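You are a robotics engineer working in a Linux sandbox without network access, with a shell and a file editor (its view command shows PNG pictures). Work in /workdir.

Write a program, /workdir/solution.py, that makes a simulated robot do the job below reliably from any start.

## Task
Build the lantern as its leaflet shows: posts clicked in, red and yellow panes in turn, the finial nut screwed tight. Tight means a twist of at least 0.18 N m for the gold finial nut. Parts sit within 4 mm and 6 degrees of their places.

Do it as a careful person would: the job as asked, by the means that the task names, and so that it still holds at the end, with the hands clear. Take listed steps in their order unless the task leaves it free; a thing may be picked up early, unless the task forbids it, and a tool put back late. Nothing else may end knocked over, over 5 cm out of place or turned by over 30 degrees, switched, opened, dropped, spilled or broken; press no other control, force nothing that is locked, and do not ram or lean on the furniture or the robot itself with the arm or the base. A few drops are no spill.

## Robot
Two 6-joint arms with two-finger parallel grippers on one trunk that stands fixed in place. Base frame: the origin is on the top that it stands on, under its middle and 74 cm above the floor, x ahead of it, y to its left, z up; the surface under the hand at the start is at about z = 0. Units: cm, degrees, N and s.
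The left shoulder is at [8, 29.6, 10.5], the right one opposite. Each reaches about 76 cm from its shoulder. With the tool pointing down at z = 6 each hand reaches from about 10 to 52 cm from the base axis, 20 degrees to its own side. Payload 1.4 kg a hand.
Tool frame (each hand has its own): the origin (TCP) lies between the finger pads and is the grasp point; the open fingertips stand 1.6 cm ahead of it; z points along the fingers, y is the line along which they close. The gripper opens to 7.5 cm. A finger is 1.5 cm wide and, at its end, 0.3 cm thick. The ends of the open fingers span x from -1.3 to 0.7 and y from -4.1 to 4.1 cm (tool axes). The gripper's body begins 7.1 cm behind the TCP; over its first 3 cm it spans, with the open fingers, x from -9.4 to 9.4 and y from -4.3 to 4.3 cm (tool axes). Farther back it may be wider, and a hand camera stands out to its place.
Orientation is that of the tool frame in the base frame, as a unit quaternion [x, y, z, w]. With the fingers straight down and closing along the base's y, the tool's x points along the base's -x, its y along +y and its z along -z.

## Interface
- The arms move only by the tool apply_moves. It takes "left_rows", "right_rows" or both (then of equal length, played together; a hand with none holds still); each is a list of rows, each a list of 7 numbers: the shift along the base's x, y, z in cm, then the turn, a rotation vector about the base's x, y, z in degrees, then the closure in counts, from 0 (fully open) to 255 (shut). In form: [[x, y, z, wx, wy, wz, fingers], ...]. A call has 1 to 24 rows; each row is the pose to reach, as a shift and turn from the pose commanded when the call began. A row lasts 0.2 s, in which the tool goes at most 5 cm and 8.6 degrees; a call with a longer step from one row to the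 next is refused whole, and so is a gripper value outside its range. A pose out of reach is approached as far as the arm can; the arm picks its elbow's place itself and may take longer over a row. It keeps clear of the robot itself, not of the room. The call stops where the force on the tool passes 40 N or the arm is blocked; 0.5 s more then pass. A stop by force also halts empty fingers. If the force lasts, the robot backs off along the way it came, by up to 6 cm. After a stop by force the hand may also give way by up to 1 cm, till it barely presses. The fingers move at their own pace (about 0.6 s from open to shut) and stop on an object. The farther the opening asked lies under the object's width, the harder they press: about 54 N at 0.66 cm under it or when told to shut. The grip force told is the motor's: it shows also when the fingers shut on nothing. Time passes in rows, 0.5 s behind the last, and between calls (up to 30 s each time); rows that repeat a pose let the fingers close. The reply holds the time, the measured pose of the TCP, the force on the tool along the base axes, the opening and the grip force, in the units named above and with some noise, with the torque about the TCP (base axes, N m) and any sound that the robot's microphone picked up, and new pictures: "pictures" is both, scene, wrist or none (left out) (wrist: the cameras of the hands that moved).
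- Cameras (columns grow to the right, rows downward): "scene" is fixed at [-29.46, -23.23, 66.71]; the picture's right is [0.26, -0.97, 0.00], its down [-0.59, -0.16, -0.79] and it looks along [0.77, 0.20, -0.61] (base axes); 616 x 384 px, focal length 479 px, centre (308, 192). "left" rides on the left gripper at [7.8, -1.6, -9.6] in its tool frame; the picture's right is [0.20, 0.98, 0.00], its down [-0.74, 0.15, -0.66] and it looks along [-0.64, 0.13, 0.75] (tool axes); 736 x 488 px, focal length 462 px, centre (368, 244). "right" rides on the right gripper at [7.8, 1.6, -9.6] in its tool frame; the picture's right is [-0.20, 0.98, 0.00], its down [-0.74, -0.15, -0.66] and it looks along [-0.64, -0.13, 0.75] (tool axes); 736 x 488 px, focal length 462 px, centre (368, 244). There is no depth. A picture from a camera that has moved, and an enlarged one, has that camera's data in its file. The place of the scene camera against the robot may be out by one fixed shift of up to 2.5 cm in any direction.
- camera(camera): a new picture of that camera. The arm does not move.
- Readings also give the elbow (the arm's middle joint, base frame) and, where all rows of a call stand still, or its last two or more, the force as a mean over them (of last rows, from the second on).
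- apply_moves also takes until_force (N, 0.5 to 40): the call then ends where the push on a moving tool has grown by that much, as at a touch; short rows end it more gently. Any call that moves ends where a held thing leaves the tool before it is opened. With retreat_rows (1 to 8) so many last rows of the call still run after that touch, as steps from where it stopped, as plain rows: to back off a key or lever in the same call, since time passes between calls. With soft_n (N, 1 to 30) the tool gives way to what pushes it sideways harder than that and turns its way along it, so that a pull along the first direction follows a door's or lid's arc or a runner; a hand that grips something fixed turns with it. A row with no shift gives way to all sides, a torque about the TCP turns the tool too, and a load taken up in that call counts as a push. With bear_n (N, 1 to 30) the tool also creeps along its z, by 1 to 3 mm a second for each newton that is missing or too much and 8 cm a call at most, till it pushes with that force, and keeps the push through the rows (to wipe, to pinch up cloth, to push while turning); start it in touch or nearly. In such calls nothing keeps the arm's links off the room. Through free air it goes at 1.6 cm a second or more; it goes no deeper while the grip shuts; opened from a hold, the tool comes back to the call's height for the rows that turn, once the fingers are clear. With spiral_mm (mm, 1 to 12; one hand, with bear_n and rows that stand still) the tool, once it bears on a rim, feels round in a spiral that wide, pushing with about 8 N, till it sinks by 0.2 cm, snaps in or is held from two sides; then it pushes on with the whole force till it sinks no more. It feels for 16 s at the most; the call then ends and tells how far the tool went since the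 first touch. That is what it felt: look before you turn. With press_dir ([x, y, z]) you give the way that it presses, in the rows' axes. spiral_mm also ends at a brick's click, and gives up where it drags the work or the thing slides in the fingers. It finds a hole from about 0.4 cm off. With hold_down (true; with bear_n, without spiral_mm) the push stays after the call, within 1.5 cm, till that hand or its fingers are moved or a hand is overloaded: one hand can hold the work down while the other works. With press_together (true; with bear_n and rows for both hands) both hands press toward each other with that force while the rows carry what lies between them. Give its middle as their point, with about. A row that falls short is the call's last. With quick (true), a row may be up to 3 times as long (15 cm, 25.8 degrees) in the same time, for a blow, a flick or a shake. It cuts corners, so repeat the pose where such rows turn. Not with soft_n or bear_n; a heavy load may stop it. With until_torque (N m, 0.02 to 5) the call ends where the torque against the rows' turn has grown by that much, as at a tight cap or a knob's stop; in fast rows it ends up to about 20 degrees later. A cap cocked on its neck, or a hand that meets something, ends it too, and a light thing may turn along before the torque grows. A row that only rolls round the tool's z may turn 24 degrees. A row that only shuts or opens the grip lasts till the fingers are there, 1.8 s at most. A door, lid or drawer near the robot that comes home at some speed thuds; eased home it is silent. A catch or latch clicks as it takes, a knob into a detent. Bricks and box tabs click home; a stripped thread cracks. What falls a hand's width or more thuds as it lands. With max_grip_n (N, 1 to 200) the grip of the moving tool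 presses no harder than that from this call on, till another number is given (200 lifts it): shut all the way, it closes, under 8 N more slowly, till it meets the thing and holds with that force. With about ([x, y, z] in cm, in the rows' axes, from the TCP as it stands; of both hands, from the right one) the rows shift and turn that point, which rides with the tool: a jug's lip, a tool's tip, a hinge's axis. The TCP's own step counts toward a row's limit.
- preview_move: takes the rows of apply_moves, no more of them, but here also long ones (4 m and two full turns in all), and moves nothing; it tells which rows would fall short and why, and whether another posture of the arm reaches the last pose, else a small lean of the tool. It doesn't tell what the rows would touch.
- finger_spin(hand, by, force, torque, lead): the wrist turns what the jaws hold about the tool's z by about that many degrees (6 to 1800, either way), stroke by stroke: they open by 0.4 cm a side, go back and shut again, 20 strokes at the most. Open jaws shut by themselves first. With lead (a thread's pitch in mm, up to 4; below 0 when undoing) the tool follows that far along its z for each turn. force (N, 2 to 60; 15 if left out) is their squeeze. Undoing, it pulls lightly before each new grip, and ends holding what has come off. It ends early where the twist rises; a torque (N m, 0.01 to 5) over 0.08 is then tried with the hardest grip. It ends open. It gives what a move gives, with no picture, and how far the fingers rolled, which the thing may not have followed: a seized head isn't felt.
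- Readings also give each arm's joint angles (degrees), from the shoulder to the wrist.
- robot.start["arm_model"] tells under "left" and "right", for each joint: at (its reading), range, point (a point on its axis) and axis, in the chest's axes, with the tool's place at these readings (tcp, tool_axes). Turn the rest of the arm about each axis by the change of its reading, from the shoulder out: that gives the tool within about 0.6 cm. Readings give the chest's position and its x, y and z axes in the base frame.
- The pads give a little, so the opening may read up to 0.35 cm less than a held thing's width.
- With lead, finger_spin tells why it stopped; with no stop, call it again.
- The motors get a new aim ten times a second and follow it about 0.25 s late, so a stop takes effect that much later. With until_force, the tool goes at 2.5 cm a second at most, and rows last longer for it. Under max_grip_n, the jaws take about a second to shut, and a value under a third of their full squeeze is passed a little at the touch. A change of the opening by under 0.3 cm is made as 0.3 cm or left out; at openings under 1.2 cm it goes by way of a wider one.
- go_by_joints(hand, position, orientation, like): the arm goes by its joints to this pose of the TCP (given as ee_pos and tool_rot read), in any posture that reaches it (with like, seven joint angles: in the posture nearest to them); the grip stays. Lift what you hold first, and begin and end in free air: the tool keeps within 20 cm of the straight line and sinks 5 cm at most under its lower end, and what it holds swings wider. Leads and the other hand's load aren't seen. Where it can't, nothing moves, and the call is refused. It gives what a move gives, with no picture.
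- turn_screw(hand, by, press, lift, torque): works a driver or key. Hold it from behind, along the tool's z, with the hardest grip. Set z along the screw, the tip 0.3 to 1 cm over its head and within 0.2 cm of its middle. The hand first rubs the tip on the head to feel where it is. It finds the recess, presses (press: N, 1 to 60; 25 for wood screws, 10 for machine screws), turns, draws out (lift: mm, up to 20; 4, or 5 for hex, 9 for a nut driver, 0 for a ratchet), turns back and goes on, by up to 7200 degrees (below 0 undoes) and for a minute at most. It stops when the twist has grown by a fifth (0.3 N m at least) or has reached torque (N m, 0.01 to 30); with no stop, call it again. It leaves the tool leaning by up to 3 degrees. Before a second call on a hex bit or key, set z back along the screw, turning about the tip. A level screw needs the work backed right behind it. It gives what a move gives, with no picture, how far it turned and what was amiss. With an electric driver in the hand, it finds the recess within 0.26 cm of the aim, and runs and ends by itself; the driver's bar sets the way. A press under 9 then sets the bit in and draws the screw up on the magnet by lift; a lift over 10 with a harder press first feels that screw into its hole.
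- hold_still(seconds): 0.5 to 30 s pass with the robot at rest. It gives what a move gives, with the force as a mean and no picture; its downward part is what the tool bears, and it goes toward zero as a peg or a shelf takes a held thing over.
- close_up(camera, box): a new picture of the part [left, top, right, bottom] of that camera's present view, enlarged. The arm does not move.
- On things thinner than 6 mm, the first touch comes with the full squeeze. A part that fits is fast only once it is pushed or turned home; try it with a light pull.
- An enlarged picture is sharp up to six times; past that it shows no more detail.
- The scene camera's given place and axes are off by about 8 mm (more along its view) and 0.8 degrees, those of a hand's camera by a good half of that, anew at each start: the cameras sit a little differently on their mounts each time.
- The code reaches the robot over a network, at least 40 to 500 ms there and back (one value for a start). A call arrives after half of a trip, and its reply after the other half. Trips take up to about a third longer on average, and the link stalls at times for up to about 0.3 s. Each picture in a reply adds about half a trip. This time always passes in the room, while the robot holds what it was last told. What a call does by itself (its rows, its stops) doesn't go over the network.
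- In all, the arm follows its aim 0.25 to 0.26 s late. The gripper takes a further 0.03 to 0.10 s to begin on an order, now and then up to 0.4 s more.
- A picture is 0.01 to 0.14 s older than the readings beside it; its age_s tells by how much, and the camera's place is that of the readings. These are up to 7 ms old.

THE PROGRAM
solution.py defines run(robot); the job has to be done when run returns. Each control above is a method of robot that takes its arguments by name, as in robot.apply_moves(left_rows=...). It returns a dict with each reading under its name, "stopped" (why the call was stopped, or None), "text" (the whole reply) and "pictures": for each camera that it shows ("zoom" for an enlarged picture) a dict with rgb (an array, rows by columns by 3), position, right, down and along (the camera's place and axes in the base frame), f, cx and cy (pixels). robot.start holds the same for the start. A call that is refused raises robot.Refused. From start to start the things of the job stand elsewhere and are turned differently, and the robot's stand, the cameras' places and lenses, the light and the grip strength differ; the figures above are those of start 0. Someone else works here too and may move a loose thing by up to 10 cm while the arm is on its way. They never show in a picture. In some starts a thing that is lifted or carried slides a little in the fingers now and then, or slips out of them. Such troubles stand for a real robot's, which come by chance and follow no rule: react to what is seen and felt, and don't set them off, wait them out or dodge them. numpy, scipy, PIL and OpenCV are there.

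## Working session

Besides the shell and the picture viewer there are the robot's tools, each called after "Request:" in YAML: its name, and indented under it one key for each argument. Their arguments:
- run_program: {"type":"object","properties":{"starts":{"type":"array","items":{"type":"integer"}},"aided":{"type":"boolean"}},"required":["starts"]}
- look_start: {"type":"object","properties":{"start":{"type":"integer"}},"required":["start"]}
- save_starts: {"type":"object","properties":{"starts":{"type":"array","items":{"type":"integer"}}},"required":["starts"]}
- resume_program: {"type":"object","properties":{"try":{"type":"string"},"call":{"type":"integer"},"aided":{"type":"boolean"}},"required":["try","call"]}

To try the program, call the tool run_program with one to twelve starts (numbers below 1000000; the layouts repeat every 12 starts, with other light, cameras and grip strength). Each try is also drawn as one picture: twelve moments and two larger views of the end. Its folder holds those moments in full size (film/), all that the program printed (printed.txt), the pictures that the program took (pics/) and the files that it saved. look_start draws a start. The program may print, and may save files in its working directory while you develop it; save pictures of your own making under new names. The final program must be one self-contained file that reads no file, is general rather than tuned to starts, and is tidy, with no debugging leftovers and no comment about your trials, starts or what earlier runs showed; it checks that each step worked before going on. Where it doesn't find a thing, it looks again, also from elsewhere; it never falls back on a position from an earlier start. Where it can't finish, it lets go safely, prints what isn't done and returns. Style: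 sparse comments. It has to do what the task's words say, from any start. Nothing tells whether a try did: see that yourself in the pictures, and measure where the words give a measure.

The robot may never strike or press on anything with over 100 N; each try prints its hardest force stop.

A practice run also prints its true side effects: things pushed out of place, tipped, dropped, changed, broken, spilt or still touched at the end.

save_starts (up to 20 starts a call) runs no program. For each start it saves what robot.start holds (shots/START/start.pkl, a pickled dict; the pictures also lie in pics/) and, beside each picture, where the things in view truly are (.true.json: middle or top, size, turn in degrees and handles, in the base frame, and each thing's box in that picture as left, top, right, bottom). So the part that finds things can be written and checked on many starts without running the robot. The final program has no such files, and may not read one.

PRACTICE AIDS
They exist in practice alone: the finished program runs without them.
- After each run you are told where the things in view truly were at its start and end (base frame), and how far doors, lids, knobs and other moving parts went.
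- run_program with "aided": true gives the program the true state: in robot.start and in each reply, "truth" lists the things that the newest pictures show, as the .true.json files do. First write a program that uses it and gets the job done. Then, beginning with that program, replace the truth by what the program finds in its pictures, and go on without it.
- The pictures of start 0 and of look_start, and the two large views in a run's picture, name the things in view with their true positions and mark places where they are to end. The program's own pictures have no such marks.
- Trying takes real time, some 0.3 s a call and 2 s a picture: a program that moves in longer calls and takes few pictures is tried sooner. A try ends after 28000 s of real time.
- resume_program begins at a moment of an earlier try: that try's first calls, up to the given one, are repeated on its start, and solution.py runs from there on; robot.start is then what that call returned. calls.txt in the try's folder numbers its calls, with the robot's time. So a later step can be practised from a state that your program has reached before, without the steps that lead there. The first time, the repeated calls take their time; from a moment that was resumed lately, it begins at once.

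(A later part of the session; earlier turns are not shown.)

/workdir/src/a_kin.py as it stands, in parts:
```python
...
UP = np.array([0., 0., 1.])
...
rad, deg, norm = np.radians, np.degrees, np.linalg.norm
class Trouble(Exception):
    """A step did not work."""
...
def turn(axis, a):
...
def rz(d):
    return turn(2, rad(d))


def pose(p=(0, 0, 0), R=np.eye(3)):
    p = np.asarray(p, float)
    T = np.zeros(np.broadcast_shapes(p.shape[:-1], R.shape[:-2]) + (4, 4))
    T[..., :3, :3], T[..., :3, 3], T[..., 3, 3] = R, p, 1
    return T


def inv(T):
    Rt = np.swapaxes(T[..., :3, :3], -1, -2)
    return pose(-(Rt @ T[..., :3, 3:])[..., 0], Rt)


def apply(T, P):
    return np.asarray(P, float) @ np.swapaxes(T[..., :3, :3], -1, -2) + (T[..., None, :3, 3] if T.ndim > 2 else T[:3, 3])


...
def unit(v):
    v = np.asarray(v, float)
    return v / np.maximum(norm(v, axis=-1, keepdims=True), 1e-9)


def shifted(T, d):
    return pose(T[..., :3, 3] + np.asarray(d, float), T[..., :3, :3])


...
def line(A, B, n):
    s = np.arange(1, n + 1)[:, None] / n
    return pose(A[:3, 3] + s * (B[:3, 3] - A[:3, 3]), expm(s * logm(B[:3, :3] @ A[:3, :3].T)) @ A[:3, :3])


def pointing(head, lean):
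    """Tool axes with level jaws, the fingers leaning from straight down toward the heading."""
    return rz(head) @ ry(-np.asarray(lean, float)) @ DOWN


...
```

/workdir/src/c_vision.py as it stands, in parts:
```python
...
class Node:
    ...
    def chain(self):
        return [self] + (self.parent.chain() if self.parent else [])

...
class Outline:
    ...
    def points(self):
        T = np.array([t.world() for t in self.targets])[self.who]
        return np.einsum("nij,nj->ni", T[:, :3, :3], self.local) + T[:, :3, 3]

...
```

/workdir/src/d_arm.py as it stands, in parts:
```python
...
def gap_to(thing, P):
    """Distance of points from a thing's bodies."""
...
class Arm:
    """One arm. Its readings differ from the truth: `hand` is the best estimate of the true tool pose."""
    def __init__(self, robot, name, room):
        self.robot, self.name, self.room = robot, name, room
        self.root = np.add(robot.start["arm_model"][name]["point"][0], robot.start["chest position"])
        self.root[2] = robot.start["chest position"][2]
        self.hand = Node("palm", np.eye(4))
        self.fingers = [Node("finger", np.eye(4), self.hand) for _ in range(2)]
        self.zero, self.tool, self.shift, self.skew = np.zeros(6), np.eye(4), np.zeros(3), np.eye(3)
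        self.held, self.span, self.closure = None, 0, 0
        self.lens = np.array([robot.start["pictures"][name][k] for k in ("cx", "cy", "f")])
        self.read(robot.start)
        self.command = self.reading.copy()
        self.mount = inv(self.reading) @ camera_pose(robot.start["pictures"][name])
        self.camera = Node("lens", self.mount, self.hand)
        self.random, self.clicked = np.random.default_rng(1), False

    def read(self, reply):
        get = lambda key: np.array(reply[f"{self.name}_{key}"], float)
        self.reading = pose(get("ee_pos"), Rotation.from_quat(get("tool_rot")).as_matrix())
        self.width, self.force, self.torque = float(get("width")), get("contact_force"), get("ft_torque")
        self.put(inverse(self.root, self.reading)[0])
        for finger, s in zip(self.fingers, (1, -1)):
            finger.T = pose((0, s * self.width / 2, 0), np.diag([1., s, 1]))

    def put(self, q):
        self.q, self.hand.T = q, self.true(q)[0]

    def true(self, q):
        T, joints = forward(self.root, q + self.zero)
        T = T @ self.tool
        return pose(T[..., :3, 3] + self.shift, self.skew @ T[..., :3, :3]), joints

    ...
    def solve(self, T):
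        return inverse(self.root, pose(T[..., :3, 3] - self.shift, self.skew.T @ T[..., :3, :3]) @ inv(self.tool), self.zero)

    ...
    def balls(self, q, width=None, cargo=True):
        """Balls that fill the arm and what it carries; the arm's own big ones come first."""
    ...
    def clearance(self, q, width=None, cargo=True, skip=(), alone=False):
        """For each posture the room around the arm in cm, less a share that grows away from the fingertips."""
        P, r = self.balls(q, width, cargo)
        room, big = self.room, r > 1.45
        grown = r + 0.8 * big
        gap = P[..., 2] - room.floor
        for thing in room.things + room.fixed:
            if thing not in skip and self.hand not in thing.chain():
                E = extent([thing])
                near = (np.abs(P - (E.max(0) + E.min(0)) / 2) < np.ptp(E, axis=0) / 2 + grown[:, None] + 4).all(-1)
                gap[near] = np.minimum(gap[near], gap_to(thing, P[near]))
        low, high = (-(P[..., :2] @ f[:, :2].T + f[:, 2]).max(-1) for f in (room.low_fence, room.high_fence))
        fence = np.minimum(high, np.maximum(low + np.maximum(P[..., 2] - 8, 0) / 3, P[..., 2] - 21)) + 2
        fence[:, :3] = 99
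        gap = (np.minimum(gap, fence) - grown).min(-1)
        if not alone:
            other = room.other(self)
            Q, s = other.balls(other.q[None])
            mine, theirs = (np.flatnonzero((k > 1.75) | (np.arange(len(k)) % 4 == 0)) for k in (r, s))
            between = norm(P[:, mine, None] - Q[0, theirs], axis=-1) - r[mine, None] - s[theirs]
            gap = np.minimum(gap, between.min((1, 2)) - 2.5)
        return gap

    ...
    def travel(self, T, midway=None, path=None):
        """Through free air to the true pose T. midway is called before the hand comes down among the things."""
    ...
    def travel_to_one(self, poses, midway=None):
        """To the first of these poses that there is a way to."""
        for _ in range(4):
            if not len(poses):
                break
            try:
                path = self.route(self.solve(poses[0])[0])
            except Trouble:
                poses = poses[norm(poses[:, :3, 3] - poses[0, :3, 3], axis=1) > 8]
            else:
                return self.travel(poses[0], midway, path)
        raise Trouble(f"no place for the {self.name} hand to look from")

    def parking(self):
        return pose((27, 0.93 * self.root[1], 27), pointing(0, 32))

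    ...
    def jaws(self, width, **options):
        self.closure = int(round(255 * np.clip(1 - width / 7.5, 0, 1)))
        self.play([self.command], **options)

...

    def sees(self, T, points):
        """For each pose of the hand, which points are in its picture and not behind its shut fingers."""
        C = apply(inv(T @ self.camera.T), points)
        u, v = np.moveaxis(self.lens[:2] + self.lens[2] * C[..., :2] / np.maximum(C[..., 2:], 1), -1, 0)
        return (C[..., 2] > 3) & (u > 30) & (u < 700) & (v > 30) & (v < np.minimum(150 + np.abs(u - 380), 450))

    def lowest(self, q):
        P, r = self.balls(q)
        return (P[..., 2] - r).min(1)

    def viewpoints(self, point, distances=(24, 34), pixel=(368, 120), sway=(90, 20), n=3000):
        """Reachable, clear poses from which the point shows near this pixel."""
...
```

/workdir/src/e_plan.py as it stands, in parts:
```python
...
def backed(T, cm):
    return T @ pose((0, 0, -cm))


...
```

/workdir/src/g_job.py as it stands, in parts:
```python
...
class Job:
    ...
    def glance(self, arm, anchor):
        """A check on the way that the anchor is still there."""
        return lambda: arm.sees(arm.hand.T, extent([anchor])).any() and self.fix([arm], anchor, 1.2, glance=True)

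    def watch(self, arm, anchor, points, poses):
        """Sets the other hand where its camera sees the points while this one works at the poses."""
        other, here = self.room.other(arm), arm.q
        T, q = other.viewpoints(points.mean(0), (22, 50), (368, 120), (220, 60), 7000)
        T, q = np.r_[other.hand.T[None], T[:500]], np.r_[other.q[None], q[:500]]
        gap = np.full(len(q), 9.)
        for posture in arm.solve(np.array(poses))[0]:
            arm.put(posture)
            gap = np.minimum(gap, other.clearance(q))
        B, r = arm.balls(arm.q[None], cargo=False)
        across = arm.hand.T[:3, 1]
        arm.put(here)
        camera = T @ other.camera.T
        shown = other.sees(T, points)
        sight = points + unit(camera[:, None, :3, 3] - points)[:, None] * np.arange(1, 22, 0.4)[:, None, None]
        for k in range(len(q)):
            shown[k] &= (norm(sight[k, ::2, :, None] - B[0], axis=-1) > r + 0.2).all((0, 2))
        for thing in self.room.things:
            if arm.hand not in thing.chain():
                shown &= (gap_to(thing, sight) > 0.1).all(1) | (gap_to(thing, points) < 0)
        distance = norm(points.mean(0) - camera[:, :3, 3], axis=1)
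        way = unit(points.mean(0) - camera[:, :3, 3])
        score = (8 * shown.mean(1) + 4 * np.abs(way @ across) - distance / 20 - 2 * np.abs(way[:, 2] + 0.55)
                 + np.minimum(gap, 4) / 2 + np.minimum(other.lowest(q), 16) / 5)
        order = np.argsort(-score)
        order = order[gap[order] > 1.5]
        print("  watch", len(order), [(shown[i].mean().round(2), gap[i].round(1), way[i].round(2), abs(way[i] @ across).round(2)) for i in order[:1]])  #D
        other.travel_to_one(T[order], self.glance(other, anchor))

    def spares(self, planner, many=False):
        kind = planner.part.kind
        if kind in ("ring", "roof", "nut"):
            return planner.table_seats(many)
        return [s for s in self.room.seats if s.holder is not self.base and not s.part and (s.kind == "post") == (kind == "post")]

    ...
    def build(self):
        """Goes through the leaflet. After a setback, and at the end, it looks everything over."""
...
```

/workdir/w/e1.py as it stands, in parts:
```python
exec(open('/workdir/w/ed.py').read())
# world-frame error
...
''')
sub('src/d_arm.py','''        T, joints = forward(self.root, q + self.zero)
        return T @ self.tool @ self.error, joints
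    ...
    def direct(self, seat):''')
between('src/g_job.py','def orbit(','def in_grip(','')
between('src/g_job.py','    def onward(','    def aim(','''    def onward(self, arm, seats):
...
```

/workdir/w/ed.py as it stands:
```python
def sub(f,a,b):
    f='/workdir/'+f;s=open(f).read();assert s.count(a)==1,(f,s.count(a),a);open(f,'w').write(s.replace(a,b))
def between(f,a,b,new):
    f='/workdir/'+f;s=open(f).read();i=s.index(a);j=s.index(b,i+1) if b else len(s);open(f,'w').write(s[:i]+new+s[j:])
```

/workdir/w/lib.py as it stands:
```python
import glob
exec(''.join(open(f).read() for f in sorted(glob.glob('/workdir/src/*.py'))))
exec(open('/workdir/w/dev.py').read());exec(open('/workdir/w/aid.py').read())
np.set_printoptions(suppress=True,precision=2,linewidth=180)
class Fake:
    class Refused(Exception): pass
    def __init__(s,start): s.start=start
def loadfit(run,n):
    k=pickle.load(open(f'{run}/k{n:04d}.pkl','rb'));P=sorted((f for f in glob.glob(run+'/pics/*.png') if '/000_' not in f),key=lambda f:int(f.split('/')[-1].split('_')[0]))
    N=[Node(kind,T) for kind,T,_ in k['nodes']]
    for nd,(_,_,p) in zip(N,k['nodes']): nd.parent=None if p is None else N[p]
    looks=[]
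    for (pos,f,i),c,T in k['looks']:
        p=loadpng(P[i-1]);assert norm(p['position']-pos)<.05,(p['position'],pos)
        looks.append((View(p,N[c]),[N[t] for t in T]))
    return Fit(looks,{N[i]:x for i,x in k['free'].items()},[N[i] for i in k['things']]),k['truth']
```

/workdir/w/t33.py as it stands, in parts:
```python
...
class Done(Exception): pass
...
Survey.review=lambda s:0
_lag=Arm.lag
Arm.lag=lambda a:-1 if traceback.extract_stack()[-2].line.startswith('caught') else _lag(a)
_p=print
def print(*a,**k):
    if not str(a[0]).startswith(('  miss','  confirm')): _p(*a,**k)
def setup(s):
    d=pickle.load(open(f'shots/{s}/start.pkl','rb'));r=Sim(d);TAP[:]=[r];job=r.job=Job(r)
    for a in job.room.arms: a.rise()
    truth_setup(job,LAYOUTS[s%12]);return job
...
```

View /workdir/w/a.png

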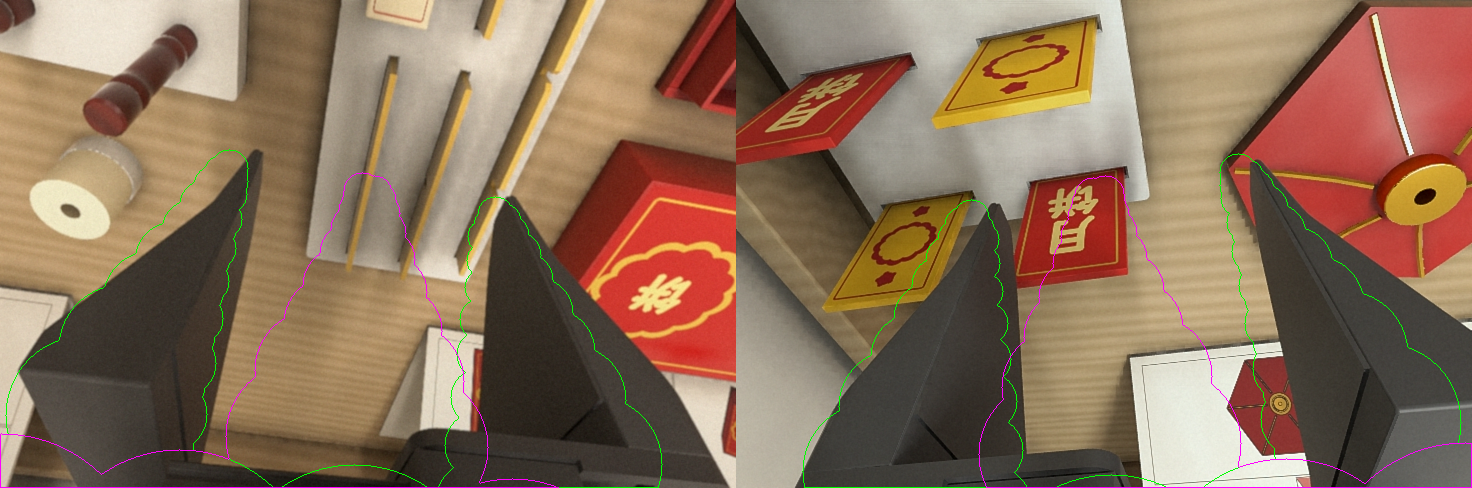

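```bash
cd /workdir && cat > w/e2.py <<'E'
exec(open('/workdir/w/ed.py').read())
between('src/d_arm.py','    def sees(','    def lowest(','''    def sees(self, T, points, wide=False):
        """For each pose of the hand, which points are in its picture and not behind its shut or wide open fingers."""
        C = apply(inv(T @ self.camera.T), points)
        u, v = np.moveaxis(self.lens[:2] + self.lens[2] * C[..., :2] / np.maximum(C[..., 2:], 1), -1, 0)
        edge = np.where(np.abs(u - 368) < 85, 410, 140) if wide else np.minimum(150 + np.abs(u - 380), 420)
        return (C[..., 2] > 3) & (u > 30) & (u < 700) & (v > 30) & (v < edge)

''')
between('src/g_job.py','    def watch(','    def spares(','''    def watch(self, arm, anchor, points, poses):
        """Sets the other hand where its camera sees the points while this one works at the poses."""
        other, here = self.room.other(arm), arm.q
        T, q = other.viewpoints(points.mean(0), (20, 48), (368, 230), (280, 170), 16000)
        T, q = np.r_[other.hand.T[None], T[:1500]], np.r_[other.q[None], q[:1500]]
        gap = np.full(len(q), 9.)
        for posture in arm.solve(np.array(poses))[0]:
            arm.put(posture)
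            gap = np.minimum(gap, other.clearance(q, 7.5))
            T, q, gap = (x[gap > min(1.5, gap.max() - 0.01)] for x in (T, q, gap))
        B, r = arm.balls(arm.q[None], cargo=False)
        across = arm.hand.T[:3, 1]
        arm.put(here)
        T, q, gap = T[:500], q[:500], gap[:500]
        eye = (T @ other.camera.T)[:, :3, 3]
        shut, wide = other.sees(T, points), other.sees(T, points, True)
        shown = np.where((wide.sum(1) > shut.sum(1))[:, None], wide, shut)
        sight = points + unit(eye[:, None] - points)[:, None] * np.arange(1, 22, 0.4)[:, None, None]
        for k in range(len(q)):
            shown[k] &= (norm(sight[k, ::2, :, None] - B[0], axis=-1) > r + 0.2).all((0, 2))
        for thing in self.room.things:
            if arm.hand not in thing.chain():
                shown &= (gap_to(thing, sight) > 0.1).all(1) | (gap_to(thing, points) < 0)
        way = unit(points.mean(0) - eye)
        score = (8 * shown.mean(1) + 4 * np.abs(way @ across) - norm(points.mean(0) - eye, axis=1) / 20
                 - 2 * np.abs(way[:, 2] + 0.55) + np.minimum(gap, 4) / 2 + np.minimum(other.lowest(q), 16) / 5)
        order = np.argsort(-score)
        order = order[gap[order] > 1.5]
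        print("  watch", len(order), [(shown[i].mean().round(2), gap[i].round(1), way[i].round(2), abs(way[i] @ across).round(2)) for i in order[:1]])  #D
        if other.travel_to_one(T[order], self.glance(other, anchor)):
            if other.sees(other.hand.T, points, True).sum() > other.sees(other.hand.T, points).sum():
                other.jaws(7.5)

''')
sub('src/d_arm.py','''        """To the first of these poses that there is a way to."""''','''        """To the first of these poses that there is a way to; tells whether there was one."""''')
sub('src/d_arm.py','''                return self.travel(poses[0], midway, path)
        raise Trouble(f"no place for the {self.name} hand to look from")
''','''                self.travel(poses[0], midway, path)
                return True
        return False
''')
sub('src/d_arm.py','return pose((27, 0.93 * self.root[1], 27), pointing(0, 32))','return pose((25, self.root[1], 36), pointing(0, 50))')
E
python3 w/e2.py; cat > w/t36.py <<'E'
__name__='x';exec(open('w/t33.py').read())
for s in (4,1,0):
    job=setup(s)
    for a in job.room.arms:
        q,r=a.solve(a.parking());print(deg(q),r,a.clearance(q[None]),a.true(q)[1][1])
E
python3 w/t36.py; python3 w/t33.py 4 2>&1 | cut -c1-150
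```

```text
[  0.   -28.19  75.37  82.81   0.    -0.  ] 5.185460606215397 [2.34] [-4.48 29.99 33.78]
[  0.   -28.19  75.37  82.81   0.    -0.  ] 5.185460606215397 [2.34] [ -4.48 -30.01  33.78]
[  0.   -28.18  75.33  82.85   0.    -0.  ] 5.15050223972717 [2.33] [-4.46 29.99 33.77]
[  0.   -28.18  75.33  82.85   0.    -0.  ] 5.15050223972717 [2.33] [ -4.46 -30.01  33.77]
[  0.   -28.19  75.37  82.81   0.    -0.  ] 5.185460606215397 [0.51] [-4.48 30.01 33.78]
[  0.   -28.19  75.37  82.81   0.    -0.  ] 5.185460606215397 [2.34] [ -4.48 -29.99  33.78]
== layout 4
RING  [ 23.4 -10.6   2.6] 4.6 left lean 45.0 45.0
  watch 82 [(1.0, 2.1, array([ 0.79,  0.53, -0.3 ]), 0.94)]
  REACH right -185.7 travel_to_one travel
POST  [22.9 -3.4  1.4] 13.1 left lean 10.0 10.0
  watch 62 [(1.0, 2.1, array([ 0.77,  0.46, -0.44]), 0.8)]
POST  [16.9 -7.4  1.4] 13.1 left lean 10.0 10.0
  watch 19 [(1.0, 2.1, array([ 0.74,  0.43, -0.52]), 0.82)]
POST  [ 17.4 -14.6   1.4] 12.4 left lean 20.0 20.0
  watch 2 [(1.0, 2.1, array([-0.42,  0.75, -0.51]), 0.07)]
POST  [ 23.9 -17.8   1.4] 11.2 left lean 30.0 30.0
  watch 3 [(1.0, 2.0, array([ 0.96, -0.09, -0.28]), 0.9)]
POST  [ 29.9 -13.8   1.4] 12.1 left lean 25.0 25.0
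  watch 29 [(1.0, 2.6, array([ 0.85,  0.02, -0.52]), 0.72)]
POST  [29.4 -6.6  1.4] 12.8 left lean 15.0 15.0
  watch 104 [(1.0, 2.1, array([ 0.79,  0.28, -0.54]), 0.84)]
RED  [19.9 -5.4  1.1] 11.7 right lean 20.0 20.0
  watch 216 [(1.0, 3.6, array([-0.07, -0.89, -0.46]), 0.69)]
RED  [ 20.7 -16.2   1.1] 10.3 right lean 10.0 10.0
  watch 500 [(1.0, 3.9, array([ 0.08, -0.79, -0.61]), 0.67)]
RED  [ 29.6 -10.2   1.1] 5.7 right lean 5.0 5.0
  watch 410 [(0.88, 2.8, array([ 0.61, -0.59, -0.52]), 0.57)]
YELLOW  [ 17.2 -11.    1.1] 11.5 right lean 25.0 25.0
  watch 500 [(1.0, 2.6, array([ 0.55, -0.72, -0.43]), 0.5)]
YELLOW  [ 26.9 -15.8   1.1] 11.3 right lean 15.0 15.0
  watch 500 [(1.0, 3.9, array([ 0.11, -0.76, -0.64]), 0.69)]
YELLOW  [26.1 -5.   1.1] 4.2 right lean 45.0 45.0
  watch 108 [(1.0, 3.7, array([-0.3 , -0.81, -0.5 ]), 0.86)]
ROOF  [ 23.4 -10.6   9.9] 12.4 right lean 20.0 20.0
  watch 494 [(0.67, 3.7, array([ 0.19, -0.86, -0.47]), 0.82)]
NUT DETOUR [ 46. -10.   0.] 8.3 right lean 41.0 34.0
NUT  [ 23.4 -10.6  14. ] 10.1 right lean 20.0 20.0
  watch 437 [(1.0, 3.9, array([-0.1 , -0.97, -0.24]), 0.63)]
Setback: the nut does not catch on the thread
  watch 399 [(1.0, 3.9, array([-0.19, -0.95, -0.25]), 0.55)]
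Setback: the nut does not catch on the thread
  watch 413 [(1.0, 3.4, array([-0.1 , -0.96, -0.25]), 0.62)]
Setback: the nut does not catch on the thread
  watch 400 [(1.0, 3.9, array([-0.14, -0.98, -0.11]), 0.61)]
Setback: the nut does not catch on the thread
  watch 377 [(1.0, 3.5, array([-0.09, -0.97, -0.21]), 0.64)]
Setback: the nut does not catch on the thread
  watch 404 [(1.0, 3.9, array([-0.21, -0.96, -0.2 ]), 0.54)]
Setback: the nut does not catch on the thread
Traceback (most recent call last):
  File "/workdir/w/t33.py", line 41, in <module>
    try: job=setup(s);job.build()
                      ~~~~~~~~~^^
  File "<string>", line 1824, in build
Trouble: too many setbacks with the nut
cpu 53 calls 888 t 1369
```

```bash
cd /workdir && cat > w/e3.py <<'E'
exec(open('/workdir/w/ed.py').read())
sub('src/d_arm.py','return pose((25, self.root[1], 36), pointing(0, 50))','return pose(self.root * (1, 1, 0) + rz(self.ahead) @ (21, 0, 33), pointing(self.ahead, 45))')
sub('src/d_arm.py','''        self.command = self.reading.copy()
        self.mount''','''        self.command, self.ahead = self.reading.copy(), deg(self.q[0])
        self.mount''')
sub('src/d_arm.py','''        gap = (np.minimum(gap, fence) - grown).min(-1)
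''','''        wrist_out = ((P[:, 9] - self.root) * turn(2, q[:, 0])[:, :, 0]).sum(1)
        gap = np.minimum((np.minimum(gap, fence) - grown).min(-1), wrist_out - 6)
''')
sub('w/t33.py','''_lag=Arm.lag
Arm.lag=lambda a:-1 if traceback.extract_stack()[-2].line.startswith('caught') else _lag(a)
''','''_lag=Arm.lag
Arm.lag=lambda a:-1 if a.robot.strokes==1 else _lag(a)
''')
E
python3 w/e3.py; python3 w/t36.py; (python3 w/t33.py 0 1 2 3 4 5 > w/o1.txt 2>&1 &); python3 w/t33.py 6 7 8 9 10 11 > w/o2.txt 2>&1; sleep 30; cat w/o1.txt w/o2.txt | grep -v "^[A-Z]* *\[" | grep -v "watch [0-9]\{2,3\} \[(1.0" | cut -c1-150
```

```text
[ -0.24 -26.05  81.32  79.73  -0.     0.  ] 8.269966905853893 [2.56] [-3.6  30.03 34.23]
[  0.22 -26.05  81.32  79.73  -0.     0.  ] 8.269966905853893 [2.56] [ -3.6  -30.05  34.23]
[ -0.2  -26.03  81.28  79.75   0.    -0.  ] 8.247882155856535 [2.56] [-3.58 30.02 34.22]
[  0.21 -26.03  81.28  79.75  -0.     0.  ] 8.247882155856523 [2.56] [ -3.58 -30.04  34.22]
[-12.19 -26.05  81.32  79.73  -0.     0.  ] 8.269966905853893 [2.56] [-3.38 32.04 34.23]
[  0.22 -26.05  81.32  79.73   0.    -0.  ] 8.269966905853893 [2.56] [ -3.6  -30.03  34.23]
== layout 0
  watch 12 [(0.75, 2.5, array([ 0.57,  0.64, -0.52]), 0.61)]
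  watch 383 [(0.88, 3.9, array([-0.11, -0.95, -0.3 ]), 0.6)]
RED DETOUR [54.3 -3.2  0.5] 2.3 right lean 65.0 65.0
  watch 500 [(0.67, 3.8, array([ 0.5 , -0.71, -0.5 ]), 0.83)]
NUT DETOUR [26. 14.  0.] 6.9 right lean 42.0 34.0
  strokes -10 120 [ 36.1 -14.3  13.8]
cpu 54 calls 321 t 574
== layout 1
  watch 1 [(0.75, 2.1, array([-0.46,  0.74, -0.48]), 0.38)]
  watch 1 [(1.0, 2.3, array([ 0.84,  0.22, -0.49]), 0.76)]
  watch 347 [(0.88, 3.4, array([ 0.24, -0.82, -0.51]), 0.55)]
YELLOW DETOUR [ 36.2 -33.    0.5] 6.8 right lean 30.0 30.0
  watch 451 [(0.88, 3.0, array([-0.11, -0.91, -0.41]), 0.91)]
  watch 499 [(0.67, 2.9, array([ 0.55, -0.67, -0.5 ]), 0.85)]
NUT DETOUR [42. -2.  0.] 5.1 left lean 37.0 39.0
  watch 6 [(1.0, 2.1, array([0.04, 0.99, 0.1 ]), 0.31)]
  strokes 0 110 [ 19.8 -12.8  13.8]
cpu 49 calls 324 t 636
== layout 2
  watch 1 [(1.0, 2.1, array([ 0.86,  0.17, -0.49]), 0.85)]
  watch 4 [(1.0, 2.5, array([ 0.65,  0.49, -0.58]), 0.76)]
  watch 2 [(1.0, 2.1, array([ 0.84,  0.26, -0.48]), 0.87)]
  watch 201 [(0.88, 2.7, array([ 0.27, -0.81, -0.52]), 0.58)]
  watch 328 [(0.67, 2.4, array([ 0.34, -0.79, -0.51]), 0.63)]
NUT DETOUR [26. 10.  0.] 2.9 right lean 26.0 16.0
NUT DETOUR [26. 10.  0.] 6.3 right lean 42.0 34.0
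  strokes -20 110 [20.2 -7.9 13.8]
cpu 61 calls 311 t 587
== layout 3
  watch 2 [(1.0, 2.2, array([ 0.92,  0.14, -0.35]), 0.93)]
  watch 9 [(1.0, 2.7, array([ 0.65,  0.56, -0.52]), 0.78)]
RED DETOUR [ 34.3 -26.3   0.5] 10.0 right lean 20.0 20.0
  watch 500 [(0.88, 3.9, array([ 0.19, -0.89, -0.42]), 0.88)]
YELLOW DETOUR [ 41.8 -26.7   0.5] 6.9 right lean 30.0 30.0
  watch 500 [(0.88, 3.9, array([ 0.27, -0.91, -0.31]), 0.9)]
  watch 374 [(0.62, 3.7, array([-0.39, -0.79, -0.47]), 0.7)]
  watch 442 [(0.67, 3.1, array([ 0.51, -0.71, -0.49]), 0.87)]
NUT DETOUR [44.  6.  0.] 2.4 left lean 9.0 9.0
NUT DETOUR [ 50. -10.   0.] 6.6 left lean 31.0 44.0
  strokes -20 110 [27.  -8.  13.8]
cpu 61 calls 348 t 647
== layout 4
  watch 2 [(1.0, 2.2, array([ 0.77,  0.4 , -0.5 ]), 0.86)]
  watch 6 [(1.0, 2.1, array([ 0.83,  0.02, -0.56]), 0.81)]
  watch 410 [(0.88, 2.8, array([ 0.61, -0.59, -0.52]), 0.57)]
  watch 494 [(0.67, 3.7, array([ 0.19, -0.86, -0.47]), 0.82)]
NUT DETOUR [ 46. -10.   0.] 8.3 right lean 41.0 34.0
  strokes -15 115 [ 23.4  -10.6   13.65]
cpu 52 calls 298 t 570
== layout 5
  watch 3 [(1.0, 2.3, array([ 0.81,  0.23, -0.54]), 0.84)]
RED DETOUR [ 29.5 -32.1   0.5] 7.8 right lean 20.0 20.0
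  watch 496 [(0.88, 3.7, array([ 0.26, -0.88, -0.39]), 0.85)]
YELLOW DETOUR [ 37.  -32.9   0.5] 6.6 right lean 30.0 30.0
  watch 500 [(0.67, 3.7, array([ 0.59, -0.66, -0.47]), 0.83)]
NUT DETOUR [14. -2.  0.] 5.8 left lean 36.0 39.0
  strokes -15 115 [ 27.8  -14.5   13.65]
cpu 60 calls 339 t 647
== layout 6
Setback: no way to grasp the post and bring it in
Setback: no way to grasp the post and bring it in
Setback: no way to grasp the post and bring it in
Setback: no way to grasp the post and bring it in
Setback: no way to grasp the post and bring it in
Setback: no way to grasp the post and bring it in
Traceback (most recent call last):
  File "/workdir/w/t33.py", line 41, in <module>
    try: job=setup(s);job.build()
                      ~~~~~~~~~^^
  File "<string>", line 1825, in build
Trouble: too many setbacks with the post
cpu 20 calls 116 t 217
== layout 7
  watch 5 [(1.0, 2.4, array([ 0.91,  0.19, -0.37]), 0.88)]
  watch 500 [(0.88, 3.7, array([ 0.43, -0.71, -0.55]), 0.83)]
RED DETOUR [ 36.1 -26.1   0.5] 9.8 right lean 30.0 30.0
  watch 500 [(0.88, 3.0, array([-0.29, -0.91, -0.3 ]), 0.95)]
YELLOW DETOUR [ 34.3 -34.5   0.5] 7.7 right lean 40.0 40.0
  watch 334 [(0.88, 3.0, array([-0.13, -0.92, -0.37]), 0.93)]
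  watch 500 [(0.67, 3.5, array([ 0.71, -0.54, -0.45]), 0.89)]
NUT DETOUR [24.  6.  0.] 5.0 left lean 37.0 39.0
  strokes -20 110 [ 32.  -11.   13.8]
cpu 57 calls 336 t 620
== layout 8
  watch 5 [(1.0, 3.0, array([-0.45,  0.81, -0.38]), 0.45)]
  watch 0 []
  watch 0 []
  watch 1 [(1.0, 2.2, array([ 0.82,  0.13, -0.56]), 0.81)]
Setback: no clear way for the right arm
Setback: no clear way for the right arm
Setback: no clear way for the right arm
Setback: no clear way for the right arm
Setback: no clear way for the right arm
Setback: no clear way for the right arm
Traceback (most recent call last):
  File "/workdir/w/t33.py", line 41, in <module>
    try: job=setup(s);job.build()
                      ~~~~~~~~~^^
  File "<string>", line 1825, in build
Trouble: too many setbacks with the red
cpu 34 calls 141 t 265
== layout 9
  watch 2 [(1.0, 2.2, array([ 0.76,  0.38, -0.52]), 0.68)]
  watch 2 [(1.0, 2.7, array([ 0.85,  0.3 , -0.43]), 0.9)]
  watch 7 [(1.0, 2.9, array([-0.64,  0.62, -0.45]), 0.52)]
  watch 374 [(0.67, 2.5, array([ 0.42, -0.78, -0.47]), 0.87)]
NUT DETOUR [44. -6.  0.] 7.9 right lean 41.0 34.0
  strokes -15 115 [20.9 -9.4 13.8]
cpu 56 calls 296 t 559
== layout 10
  watch 2 [(1.0, 2.1, array([ 0.78,  0.42, -0.47]), 0.88)]
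  watch 2 [(1.0, 2.0, array([ 0.85,  0.21, -0.49]), 0.87)]
Setback: no clear way for the right arm
Setback: no clear way for the right arm
Setback: no clear way for the right arm
  watch 500 [(0.88, 3.9, array([ 0.09, -0.76, -0.65]), 0.51)]
RED DETOUR [ 36.2 -27.3   0.5] 9.8 right lean 25.0 25.0
  watch 500 [(0.88, 3.4, array([ 0.15, -0.92, -0.37]), 0.9)]
YELLOW DETOUR [ 36.2 -27.3   0.5] 7.0 right lean 30.0 30.0
  watch 500 [(0.88, 3.8, array([ 0.19, -0.9 , -0.39]), 0.88)]
  watch 418 [(0.67, 2.7, array([ 0.56, -0.69, -0.47]), 0.8)]
NUT DETOUR [46. -4.  0.] 0.9 left lean 50.0 34.0
  strokes -20 110 [22.9  -9.8  13.65]
cpu 89 calls 332 t 631
== layout 11
RING DETOUR [ 22. -20.   0.] 7.0 left lean 25.0 25.0
  watch 387 [(0.88, 1.6, array([-0.24, -0.76, -0.6 ]), 0.8)]
  watch 500 [(0.67, 3.8, array([ 0.76, -0.41, -0.5 ]), 0.83)]
NUT DETOUR [42. 16.  0.] 4.7 left lean 19.0 16.0
NUT DETOUR [34. 16.  0.] 6.8 left lean 47.0 29.0
  strokes -10 120 [36.   -7.   13.65]
cpu 65 calls 337 t 609
```

```bash
cd /workdir && grep -B3 -m1 "Setback: no clear" w/o2.txt; cat > w/t37.py <<'E'
__name__='x';exec(open('w/t33.py').read())
import sys
Job.watch=lambda *a:0
_r=Arm.route
def route(a,goal):
    try: return _r(a,goal)
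    except Trouble:
        print('from',deg(a.q).round(),a.hand.place,'to',deg(goal).round(),a.true(goal)[0][:3,3],a.true(goal)[0][:3,2],a.clearance(np.array([a.q,goal])),[f.name for f in traceback.extract_stack()][-5:])
        T=a.true(goal)[0]
        for k in range(0,16,2):
            q,r=a.solve(backed(T,k));q2,r2=a.solve(shifted(T,k*UP));print('  back',k,r.round(),a.clearance(q[None]),'up',r2.round(),a.clearance(q2[None]))
        raise Done()
Arm.route=route
for s in map(int,sys.argv[1:]):
    job=setup(s)
    try: job.build()
    except Done: pass
E
python3 w/t37.py 8 10 | grep -v "^POST"
```

```text
RED  [13.  -5.1  1.1] 11.3 right lean 20.0 20.0
  watch 226 [(1.0, 2.2, array([ 0.36, -0.81, -0.47]), 0.88)]
RED  [ 13.  -15.9   1.1] 7.7 right lean 5.0 5.0
Setback: no clear way for the right arm
RING  [ 16.1 -10.5   2.6] 8.4 left lean 40.0 40.0
RED  [13.  -5.1  1.1] 11.3 right lean 20.0 20.0
RED  [ 13.  -15.9   1.1] 7.7 right lean 5.0 5.0
RED  [ 22.4 -10.5   1.1] 9.8 right lean 10.0 10.0
YELLOW  [  9.8 -10.5   1.1] 8.8 right lean 15.0 15.0
YELLOW  [ 19.2 -15.9   1.1] 10.1 right lean 20.0 20.0
YELLOW  [19.2 -5.1  1.1] 8.1 right lean 25.0 25.0
ROOF  [ 16.1 -10.5   9.9] 12.3 right lean 20.0 20.0
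NUT DETOUR [40. -4.  0.] 0.9 left lean 34.0 34.0
NUT DETOUR [ 38. -12.   0.] 7.8 right lean 41.0 34.0
NUT  [ 16.1 -10.5  14. ] 9.9 left lean 25.0 25.0
  strokes 0 85 [ 16.1 -10.5  13.8]
RING  [22.9 -9.8  2.6] 8.2 left lean 40.0 40.0
RED  [20.9 -3.9  1.1] 11.4 right lean 10.0 10.0
RED  [ 18.8 -14.5   1.1] 6.8 right lean 15.0 15.0
RED DETOUR [ 36.2 -27.3   0.5] 9.8 right lean 25.0 25.0
RED  [ 29.  -11.    1.1] 11.4 right lean 10.0 10.0
YELLOW  [16.8 -8.6  1.1] 10.9 right lean 15.0 15.0
YELLOW  [ 24.9 -15.7   1.1] 10.2 right lean 10.0 10.0
YELLOW DETOUR [ 36.2 -27.3   0.5] 7.0 right lean 30.0 30.0
YELLOW  [27.  -5.1  1.1] 9.8 right lean 10.0 10.0
ROOF  [22.9 -9.8  9.9] 12.4 right lean 20.0 20.0
NUT DETOUR [46. -4.  0.] 0.9 left lean 50.0 34.0
NUT  [22.9 -9.8 14. ] 10.2 right lean 20.0 20.0
  strokes -20 110 [22.9  -9.8  13.65]
```

```bash
cd /workdir && sed -i 's/^Job.watch=lambda.*$//' w/t37.py && (python3 w/t37.py 8 > w/o1.txt & python3 w/t37.py 10 > w/o2.txt; wait); tail -n 11 w/o1.txt w/o2.txt
```

```text
==> w/o1.txt <==
POST  [ 22.4 -14.1   1.4] 12.5 left lean 20.0 20.0
  watch 1 [(1.0, 2.2, array([ 0.82,  0.13, -0.56]), 0.81)]
from [  0. -26.  81.  80.  -0.   0.] [ 26.99 -29.93  33.  ] to [112. -29. 111.  82. -10.  76.] [ -2.36 -13.36  19.24] [ 0.05  0.33 -0.94] [2.56 2.21] ['advance', 'put', 'watch', 'travel_to_one', 'route']
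  back 0 6.0 [2.21] up 6.0 [2.21]
  back 2 2.0 [2.28] up 2.0 [2.37]
  back 4 -3.0 [2.38] up -2.0 [2.37]
  back 6 -7.0 [2.33] up -6.0 [2.37]
  back 8 -12.0 [2.23] up -10.0 [2.37]
  back 10 -17.0 [2.13] up -15.0 [2.37]
  back 12 -23.0 [2.04] up -20.0 [2.37]
  back 14 -28.0 [1.94] up -26.0 [2.37]

==> w/o2.txt <==
POST  [24.3 -2.7  1.4] 13.2 left lean 10.0 10.0
  watch 47 [(1.0, 2.0, array([ 0.8 ,  0.25, -0.54]), 0.78)]
from [  0. -26.  81.  80.   0.  -0.] [ 27.01 -29.91  33.  ] to [ 83. -27. 119.  69. -31.  76.] [13.42 -9.4  16.31] [ 0.55  0.21 -0.81] [2.56 2.17] ['advance', 'put', 'watch', 'travel_to_one', 'route']
  back 0 19.0 [2.17] up 19.0 [2.17]
  back 2 13.0 [2.48] up 15.0 [2.05]
  back 4 7.0 [1.78] up 10.0 [1.98]
  back 6 1.0 [1.28] up 6.0 [1.93]
  back 8 -6.0 [1.07] up 2.0 [1.84]
  back 10 -12.0 [1.2] up -2.0 [1.85]
  back 12 -19.0 [1.68] up -7.0 [2.26]
  back 14 -25.0 [2.48] up -12.0 [3.01]
```

```bash
cd /workdir; wc -l src/*.py; ls w runs
```

```text
  144 src/a_kin.py
   80 src/b_shapes.py
  296 src/c_vision.py
  370 src/d_arm.py
  115 src/e_find.py
  179 src/e_plan.py
  208 src/f_survey.py
  457 src/g_job.py
 1849 total
runs:
002_start1
003_start4
004_start4
005_start4
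006_start4
007_start2
008_start4
009_start0
009_start4
009_start7
010_start7
011_start7
012_start7
014_start4
014_start9
015_start12
015_start13
016_start16
017_start16
018_start16
019_start16
020_start16
021_start16
022_start21

w:
a.png
aid.py
b.png
base0.py
cal.py
dev.py
dumpl.py
e1.py
e2.py
e3.py
ed.py
err.pkl
exp_base.py
f_job_old.py
g_x+.png
g_x+f.png
g_x-.png
g_x-s.png
g_y+.png
g_y+f.png
grid.py
kin.py
layout_table.py
layouts.py
lib.py
m0.png
m1.png
m2.png
mont.py
o1.txt
o2.txt
prof.py
r.sh
rect.py
rect2.py
src_bak5
src_bak6
src_ctx3
state.py
t1.py
t10.py
t11.py
t12.py
t13.py
t14.py
t15.py
t16.py
t17.py
t18.py
t19.py
t2.py
t20.py
t21.py
t22.py
t23.py
t24.py
t25.py
t26.py
t27.py
t28.py
t29.py
t3.py
t30.py
t31.py
t32.py
t33.py
t34.py
t35.py
t36.py
t37.py
t4.py
t5.py
t6.py
t7.py
t8.py
t9.py
tab.py
x.sh
x1.py
x2.py
x3.py
x4.py
x5.py
x6.py
x7.py
x8.py
```

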